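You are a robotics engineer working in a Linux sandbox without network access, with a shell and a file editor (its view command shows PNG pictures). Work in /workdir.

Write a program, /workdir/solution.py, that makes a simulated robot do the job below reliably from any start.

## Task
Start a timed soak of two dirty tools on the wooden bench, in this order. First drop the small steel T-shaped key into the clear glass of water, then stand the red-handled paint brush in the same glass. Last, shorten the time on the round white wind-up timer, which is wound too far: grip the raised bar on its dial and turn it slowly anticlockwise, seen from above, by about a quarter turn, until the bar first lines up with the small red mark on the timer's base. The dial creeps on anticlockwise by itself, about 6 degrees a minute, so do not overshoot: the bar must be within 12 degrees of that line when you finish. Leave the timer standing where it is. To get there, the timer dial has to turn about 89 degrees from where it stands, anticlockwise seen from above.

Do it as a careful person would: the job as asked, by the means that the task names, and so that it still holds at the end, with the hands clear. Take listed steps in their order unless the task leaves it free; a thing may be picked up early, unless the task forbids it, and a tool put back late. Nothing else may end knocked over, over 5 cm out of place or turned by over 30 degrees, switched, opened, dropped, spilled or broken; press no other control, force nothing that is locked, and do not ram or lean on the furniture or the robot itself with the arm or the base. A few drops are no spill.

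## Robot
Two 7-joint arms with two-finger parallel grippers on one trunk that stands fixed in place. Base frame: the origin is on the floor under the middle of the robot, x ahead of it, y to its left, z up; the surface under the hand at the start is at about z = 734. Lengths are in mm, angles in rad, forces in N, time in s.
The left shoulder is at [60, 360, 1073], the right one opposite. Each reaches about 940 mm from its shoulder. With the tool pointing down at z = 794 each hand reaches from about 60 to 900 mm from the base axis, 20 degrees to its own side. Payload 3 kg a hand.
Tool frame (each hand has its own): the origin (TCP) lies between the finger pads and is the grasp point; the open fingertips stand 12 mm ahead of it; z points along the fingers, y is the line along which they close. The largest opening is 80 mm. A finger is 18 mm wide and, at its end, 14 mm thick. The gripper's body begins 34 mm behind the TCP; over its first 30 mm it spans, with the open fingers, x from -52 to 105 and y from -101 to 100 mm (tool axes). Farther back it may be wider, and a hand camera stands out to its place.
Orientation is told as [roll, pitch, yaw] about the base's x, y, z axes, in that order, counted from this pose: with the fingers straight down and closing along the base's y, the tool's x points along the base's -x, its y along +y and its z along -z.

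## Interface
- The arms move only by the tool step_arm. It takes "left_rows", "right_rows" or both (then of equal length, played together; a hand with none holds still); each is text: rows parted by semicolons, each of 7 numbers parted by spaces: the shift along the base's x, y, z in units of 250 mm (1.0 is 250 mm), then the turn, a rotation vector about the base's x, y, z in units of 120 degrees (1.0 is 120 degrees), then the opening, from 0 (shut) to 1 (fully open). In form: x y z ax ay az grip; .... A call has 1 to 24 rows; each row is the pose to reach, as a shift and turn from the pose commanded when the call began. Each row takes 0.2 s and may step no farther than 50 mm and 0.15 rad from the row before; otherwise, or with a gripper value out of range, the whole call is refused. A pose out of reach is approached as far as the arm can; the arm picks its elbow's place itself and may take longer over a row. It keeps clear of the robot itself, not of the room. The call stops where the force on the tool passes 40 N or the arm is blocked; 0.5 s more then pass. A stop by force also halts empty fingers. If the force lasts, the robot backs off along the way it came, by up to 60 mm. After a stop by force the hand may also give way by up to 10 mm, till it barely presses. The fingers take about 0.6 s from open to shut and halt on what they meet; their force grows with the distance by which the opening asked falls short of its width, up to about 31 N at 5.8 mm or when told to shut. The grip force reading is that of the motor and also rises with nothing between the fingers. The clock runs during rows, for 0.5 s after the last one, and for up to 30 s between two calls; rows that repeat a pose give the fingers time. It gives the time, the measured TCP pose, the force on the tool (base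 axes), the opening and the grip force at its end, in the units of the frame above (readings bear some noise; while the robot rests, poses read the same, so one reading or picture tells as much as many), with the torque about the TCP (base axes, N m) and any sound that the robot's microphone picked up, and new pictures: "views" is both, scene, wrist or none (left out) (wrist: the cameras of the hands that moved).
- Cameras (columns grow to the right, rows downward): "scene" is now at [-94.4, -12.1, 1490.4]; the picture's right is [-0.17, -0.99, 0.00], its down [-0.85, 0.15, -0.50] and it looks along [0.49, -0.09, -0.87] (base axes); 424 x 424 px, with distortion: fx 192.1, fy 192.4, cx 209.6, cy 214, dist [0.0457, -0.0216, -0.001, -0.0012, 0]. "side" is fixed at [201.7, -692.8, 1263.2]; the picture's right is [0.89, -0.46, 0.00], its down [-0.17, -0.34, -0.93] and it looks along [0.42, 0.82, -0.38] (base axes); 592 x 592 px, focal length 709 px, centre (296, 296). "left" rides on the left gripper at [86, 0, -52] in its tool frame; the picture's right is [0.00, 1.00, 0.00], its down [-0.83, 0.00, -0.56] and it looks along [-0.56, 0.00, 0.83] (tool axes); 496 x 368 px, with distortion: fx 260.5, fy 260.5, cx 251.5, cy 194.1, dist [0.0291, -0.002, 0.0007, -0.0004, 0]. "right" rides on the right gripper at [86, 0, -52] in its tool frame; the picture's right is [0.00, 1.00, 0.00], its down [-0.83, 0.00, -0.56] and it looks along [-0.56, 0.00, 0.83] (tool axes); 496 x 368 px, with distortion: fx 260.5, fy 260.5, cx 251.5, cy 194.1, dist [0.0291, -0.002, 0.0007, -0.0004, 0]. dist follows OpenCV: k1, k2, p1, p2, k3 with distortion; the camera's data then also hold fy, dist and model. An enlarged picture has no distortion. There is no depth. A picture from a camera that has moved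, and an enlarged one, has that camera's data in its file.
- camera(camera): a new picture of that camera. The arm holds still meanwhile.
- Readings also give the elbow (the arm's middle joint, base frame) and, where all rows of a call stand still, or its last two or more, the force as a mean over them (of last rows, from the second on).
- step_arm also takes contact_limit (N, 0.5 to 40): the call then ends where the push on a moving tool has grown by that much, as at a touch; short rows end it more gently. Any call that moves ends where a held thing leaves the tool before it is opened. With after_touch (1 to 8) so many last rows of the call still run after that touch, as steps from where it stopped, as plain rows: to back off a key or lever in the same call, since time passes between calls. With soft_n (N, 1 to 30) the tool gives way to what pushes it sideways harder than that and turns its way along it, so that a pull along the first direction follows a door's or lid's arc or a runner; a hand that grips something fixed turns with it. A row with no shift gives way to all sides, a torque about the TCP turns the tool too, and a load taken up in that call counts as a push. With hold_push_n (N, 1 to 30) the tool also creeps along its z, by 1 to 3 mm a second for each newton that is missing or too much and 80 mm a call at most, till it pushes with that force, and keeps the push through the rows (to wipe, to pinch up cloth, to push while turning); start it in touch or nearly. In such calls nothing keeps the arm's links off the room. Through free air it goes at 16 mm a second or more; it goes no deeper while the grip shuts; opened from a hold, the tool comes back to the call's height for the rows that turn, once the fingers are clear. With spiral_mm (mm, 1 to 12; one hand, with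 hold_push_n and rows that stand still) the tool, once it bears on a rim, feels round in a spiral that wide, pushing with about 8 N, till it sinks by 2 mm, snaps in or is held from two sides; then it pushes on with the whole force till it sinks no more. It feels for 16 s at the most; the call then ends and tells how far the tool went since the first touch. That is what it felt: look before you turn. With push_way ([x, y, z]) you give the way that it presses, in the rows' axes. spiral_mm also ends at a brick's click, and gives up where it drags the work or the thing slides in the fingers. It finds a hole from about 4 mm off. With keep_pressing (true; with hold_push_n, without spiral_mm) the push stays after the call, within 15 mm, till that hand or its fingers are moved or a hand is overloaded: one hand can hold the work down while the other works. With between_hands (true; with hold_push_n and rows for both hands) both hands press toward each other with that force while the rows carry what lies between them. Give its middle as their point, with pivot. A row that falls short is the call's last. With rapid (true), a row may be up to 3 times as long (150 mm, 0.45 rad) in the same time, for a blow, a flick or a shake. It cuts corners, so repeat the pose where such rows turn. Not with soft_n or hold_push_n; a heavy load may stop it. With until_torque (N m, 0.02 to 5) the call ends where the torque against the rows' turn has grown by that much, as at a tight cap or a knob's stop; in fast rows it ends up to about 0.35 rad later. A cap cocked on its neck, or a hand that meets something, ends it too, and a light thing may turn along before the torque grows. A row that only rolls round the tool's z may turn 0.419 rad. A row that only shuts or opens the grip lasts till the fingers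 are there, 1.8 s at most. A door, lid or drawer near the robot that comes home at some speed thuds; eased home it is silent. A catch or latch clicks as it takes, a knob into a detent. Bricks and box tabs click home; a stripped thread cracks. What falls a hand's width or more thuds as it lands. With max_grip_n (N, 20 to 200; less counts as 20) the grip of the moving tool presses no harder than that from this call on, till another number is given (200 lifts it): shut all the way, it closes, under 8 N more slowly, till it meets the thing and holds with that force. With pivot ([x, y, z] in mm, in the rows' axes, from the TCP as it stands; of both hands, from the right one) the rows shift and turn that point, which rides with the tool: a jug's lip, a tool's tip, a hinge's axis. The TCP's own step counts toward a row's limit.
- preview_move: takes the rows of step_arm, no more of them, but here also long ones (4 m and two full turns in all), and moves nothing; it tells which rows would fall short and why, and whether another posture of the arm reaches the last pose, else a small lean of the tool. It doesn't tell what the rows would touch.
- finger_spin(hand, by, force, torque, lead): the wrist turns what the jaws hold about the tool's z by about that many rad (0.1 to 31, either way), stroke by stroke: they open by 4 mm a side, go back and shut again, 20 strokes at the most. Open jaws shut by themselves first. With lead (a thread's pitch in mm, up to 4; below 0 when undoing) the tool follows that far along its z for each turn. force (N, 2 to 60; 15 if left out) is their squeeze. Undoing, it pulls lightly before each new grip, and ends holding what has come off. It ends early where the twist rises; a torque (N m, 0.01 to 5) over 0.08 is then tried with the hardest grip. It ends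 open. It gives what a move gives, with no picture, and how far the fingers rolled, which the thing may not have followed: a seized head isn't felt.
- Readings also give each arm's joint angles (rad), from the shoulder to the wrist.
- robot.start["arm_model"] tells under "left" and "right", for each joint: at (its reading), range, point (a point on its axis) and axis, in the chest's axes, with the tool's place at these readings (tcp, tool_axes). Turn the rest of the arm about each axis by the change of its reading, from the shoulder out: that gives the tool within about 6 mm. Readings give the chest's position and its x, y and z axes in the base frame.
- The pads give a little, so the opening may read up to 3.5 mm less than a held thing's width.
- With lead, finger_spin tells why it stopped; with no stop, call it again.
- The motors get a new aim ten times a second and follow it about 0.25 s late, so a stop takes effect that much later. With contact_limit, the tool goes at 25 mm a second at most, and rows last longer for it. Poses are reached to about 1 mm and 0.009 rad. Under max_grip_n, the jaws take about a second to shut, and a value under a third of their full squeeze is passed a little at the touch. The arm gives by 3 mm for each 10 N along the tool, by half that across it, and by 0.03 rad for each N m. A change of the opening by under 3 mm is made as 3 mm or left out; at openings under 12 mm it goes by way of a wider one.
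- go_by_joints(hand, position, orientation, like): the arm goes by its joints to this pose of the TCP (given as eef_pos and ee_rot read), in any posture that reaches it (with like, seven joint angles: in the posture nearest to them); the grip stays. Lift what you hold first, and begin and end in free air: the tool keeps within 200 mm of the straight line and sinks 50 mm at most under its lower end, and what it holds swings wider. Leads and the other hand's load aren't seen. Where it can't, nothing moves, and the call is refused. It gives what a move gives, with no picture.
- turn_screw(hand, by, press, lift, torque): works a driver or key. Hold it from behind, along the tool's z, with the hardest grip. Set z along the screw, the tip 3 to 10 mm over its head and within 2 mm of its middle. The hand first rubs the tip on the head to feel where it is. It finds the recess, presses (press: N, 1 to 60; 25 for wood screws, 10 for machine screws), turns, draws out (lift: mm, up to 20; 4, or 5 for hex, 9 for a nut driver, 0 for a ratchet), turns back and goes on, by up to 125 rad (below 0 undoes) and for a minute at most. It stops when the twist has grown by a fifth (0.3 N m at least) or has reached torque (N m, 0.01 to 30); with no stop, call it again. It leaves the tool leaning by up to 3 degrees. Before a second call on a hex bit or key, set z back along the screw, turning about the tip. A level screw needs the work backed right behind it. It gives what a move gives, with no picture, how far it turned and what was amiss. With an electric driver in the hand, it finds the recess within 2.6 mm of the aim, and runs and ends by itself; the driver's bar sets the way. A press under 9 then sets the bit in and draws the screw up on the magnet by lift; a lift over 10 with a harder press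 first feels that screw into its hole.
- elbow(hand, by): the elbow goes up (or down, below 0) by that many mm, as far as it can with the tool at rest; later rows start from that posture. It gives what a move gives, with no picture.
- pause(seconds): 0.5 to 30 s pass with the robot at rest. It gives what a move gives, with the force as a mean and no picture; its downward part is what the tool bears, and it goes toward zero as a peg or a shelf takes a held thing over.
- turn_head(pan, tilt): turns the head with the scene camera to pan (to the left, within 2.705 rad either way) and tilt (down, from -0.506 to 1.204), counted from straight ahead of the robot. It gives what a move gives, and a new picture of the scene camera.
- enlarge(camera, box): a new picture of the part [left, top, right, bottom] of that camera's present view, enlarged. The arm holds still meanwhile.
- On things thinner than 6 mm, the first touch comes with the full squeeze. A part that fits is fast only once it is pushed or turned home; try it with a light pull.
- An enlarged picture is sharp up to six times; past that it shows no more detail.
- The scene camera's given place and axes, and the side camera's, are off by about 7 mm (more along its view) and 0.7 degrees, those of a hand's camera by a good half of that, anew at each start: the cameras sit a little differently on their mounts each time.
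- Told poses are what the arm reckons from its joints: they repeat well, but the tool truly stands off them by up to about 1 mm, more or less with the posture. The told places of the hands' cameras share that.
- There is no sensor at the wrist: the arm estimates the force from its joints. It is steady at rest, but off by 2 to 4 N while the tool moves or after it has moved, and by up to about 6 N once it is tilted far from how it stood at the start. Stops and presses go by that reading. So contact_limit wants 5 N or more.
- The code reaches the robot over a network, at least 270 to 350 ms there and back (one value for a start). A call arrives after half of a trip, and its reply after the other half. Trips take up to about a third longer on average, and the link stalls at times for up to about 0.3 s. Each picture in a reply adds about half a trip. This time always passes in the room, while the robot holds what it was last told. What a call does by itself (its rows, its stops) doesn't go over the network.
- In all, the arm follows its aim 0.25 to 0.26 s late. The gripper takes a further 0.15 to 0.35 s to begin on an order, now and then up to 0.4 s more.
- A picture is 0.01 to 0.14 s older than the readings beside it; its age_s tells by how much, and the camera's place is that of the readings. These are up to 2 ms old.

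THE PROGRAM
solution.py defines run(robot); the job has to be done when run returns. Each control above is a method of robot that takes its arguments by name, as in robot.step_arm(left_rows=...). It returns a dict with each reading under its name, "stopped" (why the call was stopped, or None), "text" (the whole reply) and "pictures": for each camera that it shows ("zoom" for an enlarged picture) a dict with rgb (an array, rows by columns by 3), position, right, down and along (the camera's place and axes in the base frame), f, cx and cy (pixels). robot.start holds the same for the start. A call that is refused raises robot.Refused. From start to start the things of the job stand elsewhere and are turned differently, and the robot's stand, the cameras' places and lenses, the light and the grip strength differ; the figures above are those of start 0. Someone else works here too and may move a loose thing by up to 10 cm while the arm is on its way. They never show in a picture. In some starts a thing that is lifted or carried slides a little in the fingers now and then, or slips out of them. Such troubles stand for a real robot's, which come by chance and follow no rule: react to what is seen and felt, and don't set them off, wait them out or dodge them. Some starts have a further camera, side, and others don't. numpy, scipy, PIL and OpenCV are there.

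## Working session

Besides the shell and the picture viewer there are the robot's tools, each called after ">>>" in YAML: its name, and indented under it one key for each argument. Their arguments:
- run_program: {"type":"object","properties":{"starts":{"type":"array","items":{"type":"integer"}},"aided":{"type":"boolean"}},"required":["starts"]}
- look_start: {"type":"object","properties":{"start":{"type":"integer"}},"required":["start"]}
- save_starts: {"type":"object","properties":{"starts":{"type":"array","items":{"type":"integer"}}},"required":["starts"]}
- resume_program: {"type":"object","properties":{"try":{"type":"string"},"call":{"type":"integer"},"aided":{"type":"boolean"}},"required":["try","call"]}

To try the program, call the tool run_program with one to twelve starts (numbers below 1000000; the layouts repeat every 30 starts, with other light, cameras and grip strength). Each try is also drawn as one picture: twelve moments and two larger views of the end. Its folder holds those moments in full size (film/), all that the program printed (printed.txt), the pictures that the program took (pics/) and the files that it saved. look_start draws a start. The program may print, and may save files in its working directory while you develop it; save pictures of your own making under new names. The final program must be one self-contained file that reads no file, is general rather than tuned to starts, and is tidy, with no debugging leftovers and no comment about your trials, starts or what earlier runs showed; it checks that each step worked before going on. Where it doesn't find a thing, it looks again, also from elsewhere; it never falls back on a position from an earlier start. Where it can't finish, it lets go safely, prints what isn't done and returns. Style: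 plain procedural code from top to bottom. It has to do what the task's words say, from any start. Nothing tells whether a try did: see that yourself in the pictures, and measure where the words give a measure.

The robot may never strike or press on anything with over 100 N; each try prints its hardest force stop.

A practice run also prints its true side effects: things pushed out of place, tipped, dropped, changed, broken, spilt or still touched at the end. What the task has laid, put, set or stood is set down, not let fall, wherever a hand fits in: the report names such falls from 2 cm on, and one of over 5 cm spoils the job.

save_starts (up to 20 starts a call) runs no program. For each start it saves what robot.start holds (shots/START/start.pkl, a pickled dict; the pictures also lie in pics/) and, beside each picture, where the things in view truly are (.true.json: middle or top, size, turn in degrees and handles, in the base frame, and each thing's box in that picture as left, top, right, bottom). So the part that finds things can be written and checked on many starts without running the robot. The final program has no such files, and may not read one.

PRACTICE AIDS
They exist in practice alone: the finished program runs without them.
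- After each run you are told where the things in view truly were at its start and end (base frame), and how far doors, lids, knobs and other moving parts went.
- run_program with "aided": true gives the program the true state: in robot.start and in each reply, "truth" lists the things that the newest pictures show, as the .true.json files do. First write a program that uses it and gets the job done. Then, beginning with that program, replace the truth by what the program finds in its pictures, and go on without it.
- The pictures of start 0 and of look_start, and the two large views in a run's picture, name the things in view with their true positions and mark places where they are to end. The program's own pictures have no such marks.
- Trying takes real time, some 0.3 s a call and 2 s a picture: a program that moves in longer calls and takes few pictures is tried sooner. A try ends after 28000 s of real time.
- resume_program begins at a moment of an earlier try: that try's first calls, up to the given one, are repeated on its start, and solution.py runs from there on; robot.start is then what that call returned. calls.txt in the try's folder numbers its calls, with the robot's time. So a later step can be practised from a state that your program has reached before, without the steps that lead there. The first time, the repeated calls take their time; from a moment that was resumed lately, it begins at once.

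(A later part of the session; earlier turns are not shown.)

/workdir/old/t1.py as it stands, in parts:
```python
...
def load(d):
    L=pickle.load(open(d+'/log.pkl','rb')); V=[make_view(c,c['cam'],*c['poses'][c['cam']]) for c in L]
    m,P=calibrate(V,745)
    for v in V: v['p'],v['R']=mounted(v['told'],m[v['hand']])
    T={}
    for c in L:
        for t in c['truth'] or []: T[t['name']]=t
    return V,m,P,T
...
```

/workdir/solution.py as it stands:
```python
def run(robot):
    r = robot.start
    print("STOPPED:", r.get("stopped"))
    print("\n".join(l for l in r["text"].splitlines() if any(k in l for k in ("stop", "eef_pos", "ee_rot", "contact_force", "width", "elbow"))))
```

View /workdir/runs/042_start1040/film.png

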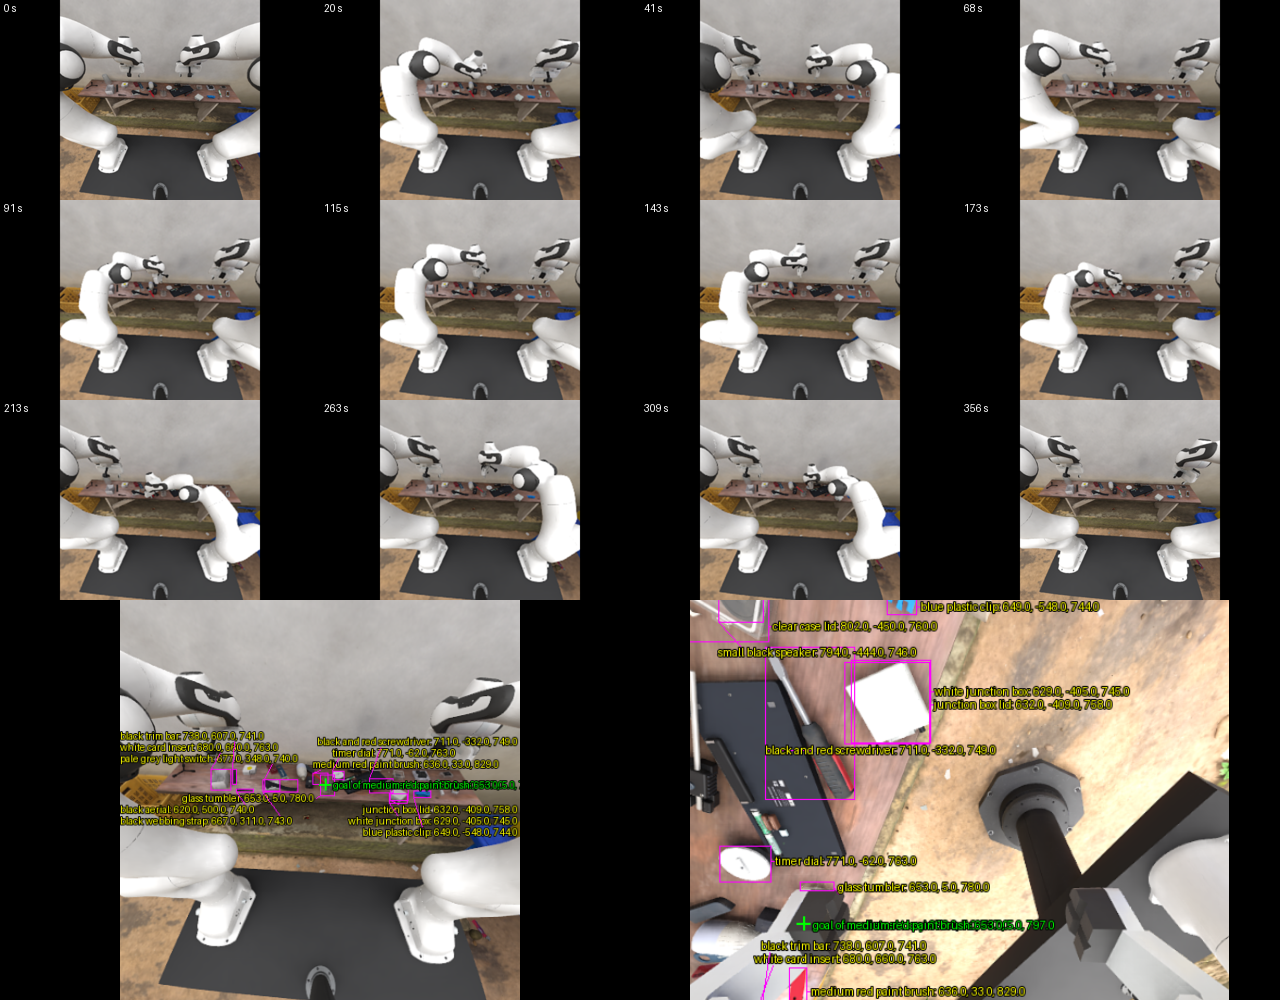

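View /workdir/runs/054_start1040/film.png

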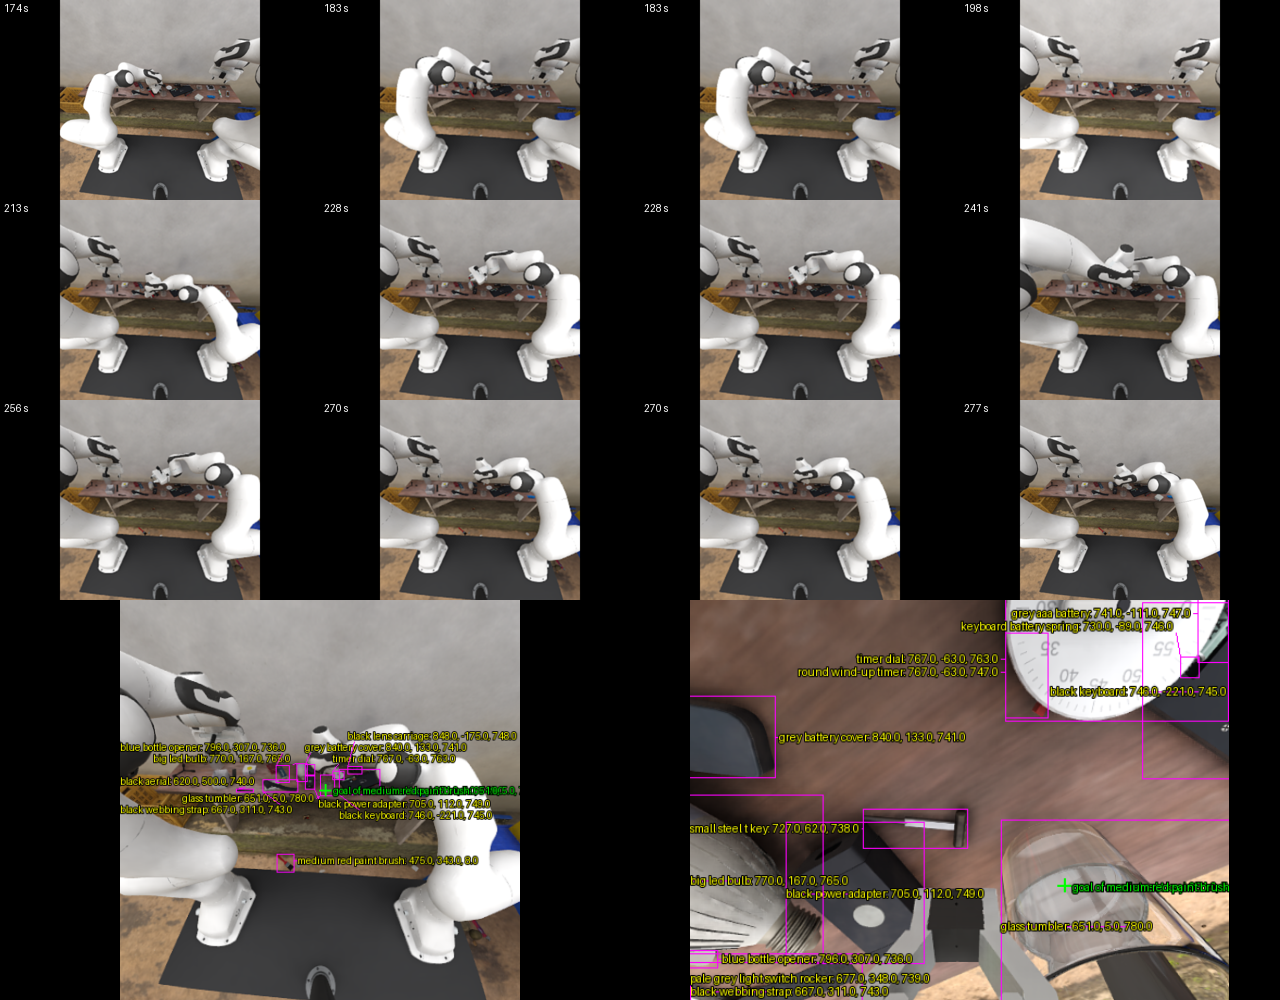

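```bash
cd /workdir && cp old/final_v6.py solution.py && md5sum solution.py && ls runs/054_start1040 runs/054_start1040/film runs/042_start1040/film runs/042_start1040/pics | tr '\n' ' '; echo; cat runs/054_start1040/calls.txt | tail -5; python3 - <<'E'
import json,glob
for f in sorted(glob.glob('/workdir/runs/042_start1040/pics/*.json')):
    j=json.load(open(f)); print(f.split('/')[-1], {k:j[k] for k in j if k in('position','t','age_s')})
E
```

```text
41ef9bb669e9648c3b8ea1b7096459b9  solution.py
runs/042_start1040/film: 00_0s.png 01_20s.png 02_41s.png 03_68s.png 04_91s.png 05_115s.png 06_143s.png 07_173s.png 08_213s.png 09_263s.png 10_309s.png 11_356s.png  runs/042_start1040/pics: 000_left.json 000_left.png 000_right.json 000_right.png 000_scene.json 000_scene.png 000_side.json 000_side.png 004_left.json 004_left.png 006_left.json 006_left.png 009_left.json 009_left.png 011_left.json 011_left.png 014_left.json 014_left.png 016_left.json 016_left.png 020_right.json 020_right.png 023_right.json 023_right.png 025_right.json 025_right.png 028_right.json 028_right.png 030_right.json 030_right.png 033_right.json 033_right.png 043_left.json 043_left.png 054_left.json 054_left.png 058_left.json 058_left.png 061_left.json 061_left.png 063_left.json 063_left.png 078_left.json 078_left.png 080_left.json 080_left.png 084_left.json 084_left.png 086_left.json 086_left.png 104_left.json 104_left.png 108_left.json 108_left.png 112_zoom.json 112_zoom.png 117_right.json 117_right.png 127_right.json 127_right.png 134_left.json 134_left.png 137_left.json 137_left.png 138_zoom.json 138_zoom.png 142_left.json 142_left.png 143_zoom.json 143_zoom.png 147_right.json 147_right.png 148_left.json 148_left.png 153_zoom.json 153_zoom.png 169_zoom.json 169_zoom.png 185_zoom.json 185_zoom.png 198_zoom.json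 198_zoom.png  runs/054_start1040: calls.txt film film.png printed.txt solution.py  runs/054_start1040/film: 00_174s.png 01_183s.png 02_183s.png 03_198s.png 04_213s.png 05_228s.png 06_228s.png 07_241s.png 08_256s.png 09_270s.png 10_270s.png 11_277s.png 
128 270.1 s step_arm
129 271.1 s step_arm
130 274.5 s step_arm
131 275.6 s step_arm
132 277.2 s step_arm
000_left.json {'position': [496.5, 278.8, 1101.2], 'age_s': 0.018}
000_right.json {'position': [505.2, -183.2, 1111.6], 'age_s': 0.017}
000_scene.json {'position': [-81.7, 5.2, 1504.2], 'age_s': 0.023}
000_side.json {'position': [721.4, -645.0, 1104.7], 'age_s': 0.048}
004_left.json {'position': [646.3, 6.3, 1033.2], 'age_s': 0.025}
006_left.json {'position': [586.4, 104.0, 1008.5], 'age_s': 0.022}
009_left.json {'position': [666.5, 172.0, 1030.4], 'age_s': 0.026}
011_left.json {'position': [771.1, 190.8, 1023.0], 'age_s': 0.036}
014_left.json {'position': [790.0, 91.9, 1044.7], 'age_s': 0.017}
016_left.json {'position': [787.3, 12.6, 1036.6], 'age_s': 0.018}
020_right.json {'position': [643.9, 22.3, 1033.1], 'age_s': 0.026}
023_right.json {'position': [584.0, -75.4, 1006.5], 'age_s': 0.023}
025_right.json {'position': [666.5, -144.3, 1029.8], 'age_s': 0.034}
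028_right.json {'position': [773.7, -161.2, 1021.6], 'age_s': 0.034}
030_right.json {'position': [792.6, -61.9, 1044.5], 'age_s': 0.038}
033_right.json {'position': [788.7, 19.2, 1036.1], 'age_s': 0.016}
043_left.json {'position': [712.5, -21.4, 940.7], 'age_s': 0.03}
054_left.json {'position': [638.1, 37.8, 1029.0], 'age_s': 0.024}
058_left.json {'position': [812.0, 170.4, 1030.0], 'age_s': 0.035}
061_left.json {'position': [766.3, 115.7, 1008.1], 'age_s': 0.044}
063_left.json {'position': [681.7, 46.8, 1030.3], 'age_s': 0.026}
078_left.json {'position': [638.4, 47.0, 1029.6], 'age_s': 0.038}
080_left.json {'position': [715.7, 61.2, 1029.9], 'age_s': 0.023}
084_left.json {'position': [851.0, -54.9, 1029.6], 'age_s': 0.04}
086_left.json {'position': [760.3, -55.8, 1028.9], 'age_s': 0.031}
104_left.json {'position': [620.5, -35.2, 968.0], 'age_s': 0.028}
108_left.json {'position': [592.1, -68.3, 890.4], 'age_s': 0.021}
112_zoom.json {'position': [640.3, -10.8, 980.8], 'age_s': 0.023}
117_right.json {'position': [567.3, 70.0, 930.1], 'age_s': 0.022}
127_right.json {'position': [614.9, -33.6, 1091.9], 'age_s': 0.033}
134_left.json {'position': [478.2, 214.3, 1096.9], 'age_s': 0.023}
137_left.json {'position': [380.5, 5.3, 1096.0], 'age_s': 0.024}
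138_zoom.json {'position': [380.5, 5.4, 1096.0], 'age_s': 0.032}
142_left.json {'position': [380.5, 5.5, 1096.0], 'age_s': 0.014}
143_zoom.json {'position': [380.5, 5.5, 1096.0], 'age_s': 0.039}
147_right.json {'position': [657.8, -10.8, 1092.9], 'age_s': 0.022}
148_left.json {'position': [380.5, 5.5, 1096.0], 'age_s': 0.025}
153_zoom.json {'position': [774.3, -78.9, 1056.1], 'age_s': 0.026}
169_zoom.json {'position': [784.7, -57.9, 1057.0], 'age_s': 0.017}
185_zoom.json {'position': [784.4, -75.5, 1056.5], 'age_s': 0.03}
198_zoom.json {'position': [780.8, -76.8, 1056.5], 'age_s': 0.016}
```

```bash
cd /workdir && python3 - <<'E'
import cv2,numpy as np
d='runs/042_start1040/pics/'
ims=[cv2.resize(cv2.imread(d+n+'.png'),(620,460),interpolation=cv2.INTER_CUBIC) for n in ('112_zoom','143_zoom','148_left','198_zoom')]
cv2.imwrite('view/chk1040.png',np.vstack([np.hstack(ims[:2]),np.hstack(ims[2:])]))
d='runs/054_start1040/film/'
ims=[cv2.resize(cv2.imread(d+n+'.png')[60:330,60:330],(620,620),interpolation=cv2.INTER_CUBIC) for n in ('04_213s','05_228s','07_241s','08_256s')]
cv2.imwrite('view/chk1040b.png',np.vstack([np.hstack(ims[:2]),np.hstack(ims[2:])]))
E
diff <(cut -d' ' -f1,2,4 runs/042_start1040/calls.txt | sed -n 76,132p) <(cut -d' ' -f1,2,4 runs/054_start1040/calls.txt | sed -n 76,132p) -y | head -70
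```

```text
76 166.6 step_arm						76 166.6 step_arm
77 172.9 step_arm						77 172.9 step_arm
78 174.0 step_arm						78 174.0 step_arm
79 175.4 step_arm						79 175.4 step_arm
80 177.3 step_arm					      |	80 177.5 step_arm
81 178.9 step_arm					      |	81 179.2 step_arm
82 181.0 step_arm					      |	82 181.2 step_arm
83 181.3 camera						      |	83 181.6 camera
84 183.1 step_arm					      |	84 183.4 step_arm
85 185.4 step_arm					      |	85 185.7 step_arm
86 185.8 camera						      |	86 186.0 camera
87 187.4 step_arm					      |	87 187.7 step_arm
88 188.8 step_arm					      |	88 189.1 step_arm
89 191.2 step_arm					      |	89 191.7 step_arm
90 191.6 enlarge					      |	90 192.0 enlarge
91 198.0 step_arm					      |	91 198.5 step_arm
92 198.3 preview_move					      |	92 198.8 preview_move
93 202.9 step_arm					      |	93 203.4 step_arm
94 203.3 camera						      |	94 203.8 camera
95 205.3 step_arm					      |	95 205.7 step_arm
96 206.4 step_arm					      |	96 206.7 step_arm
97 212.7 step_arm					      |	97 213.2 step_arm
98 213.9 step_arm					      |	98 214.4 step_arm
99 215.3 step_arm					      |	99 215.9 step_arm
100 217.2 step_arm					      |	100 217.7 step_arm
101 220.3 step_arm					      |	101 220.9 step_arm
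102 222.4 step_arm					      |	102 222.0 step_arm
103 222.8 camera					      |	103 222.3 camera
104 223.3 preview_move					      |	104 222.9 preview_move
105 228.8 step_arm					      |	105 228.2 step_arm
106 230.8 step_arm					      |	106 230.2 step_arm
107 231.1 preview_move					      |	107 230.5 preview_move
108 234.3 step_arm					      |	108 233.7 step_arm
109 234.7 camera					      |	109 234.1 camera
110 235.2 preview_move					      |	110 234.6 preview_move
111 237.8 step_arm						111 237.8 step_arm
112 238.1 camera					      |	112 238.2 camera
113 238.9 enlarge						113 238.9 enlarge
114 240.7 step_arm						114 240.7 step_arm
115 245.9 step_arm					      |	115 245.7 step_arm
116 246.3 camera					      |	116 246.0 camera
117 247.0 enlarge					      |	117 246.7 enlarge
118 248.2 step_arm					      |	118 247.9 step_arm
119 249.8 step_arm					      |	119 249.4 step_arm
120 252.3 step_arm					      |	120 251.8 step_arm
121 252.6 camera					      |	121 252.2 camera
122 253.1 camera					      |	122 252.7 camera
123 257.4 step_arm					      |	123 256.4 step_arm
124 263.0 step_arm					      |	124 262.0 step_arm
125 265.2 step_arm					      |	125 264.5 step_arm
126 265.6 enlarge					      |	126 264.9 enlarge
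127 266.6 preview_move					      |	127 265.8 preview_move
128 270.1 step_arm						128 270.1 step_arm
129 271.1 step_arm						129 271.1 step_arm
130 276.7 step_arm					      |	130 274.5 step_arm
131 277.7 step_arm					      |	131 275.6 step_arm
132 279.6 step_arm					      |	132 277.2 step_arm
```

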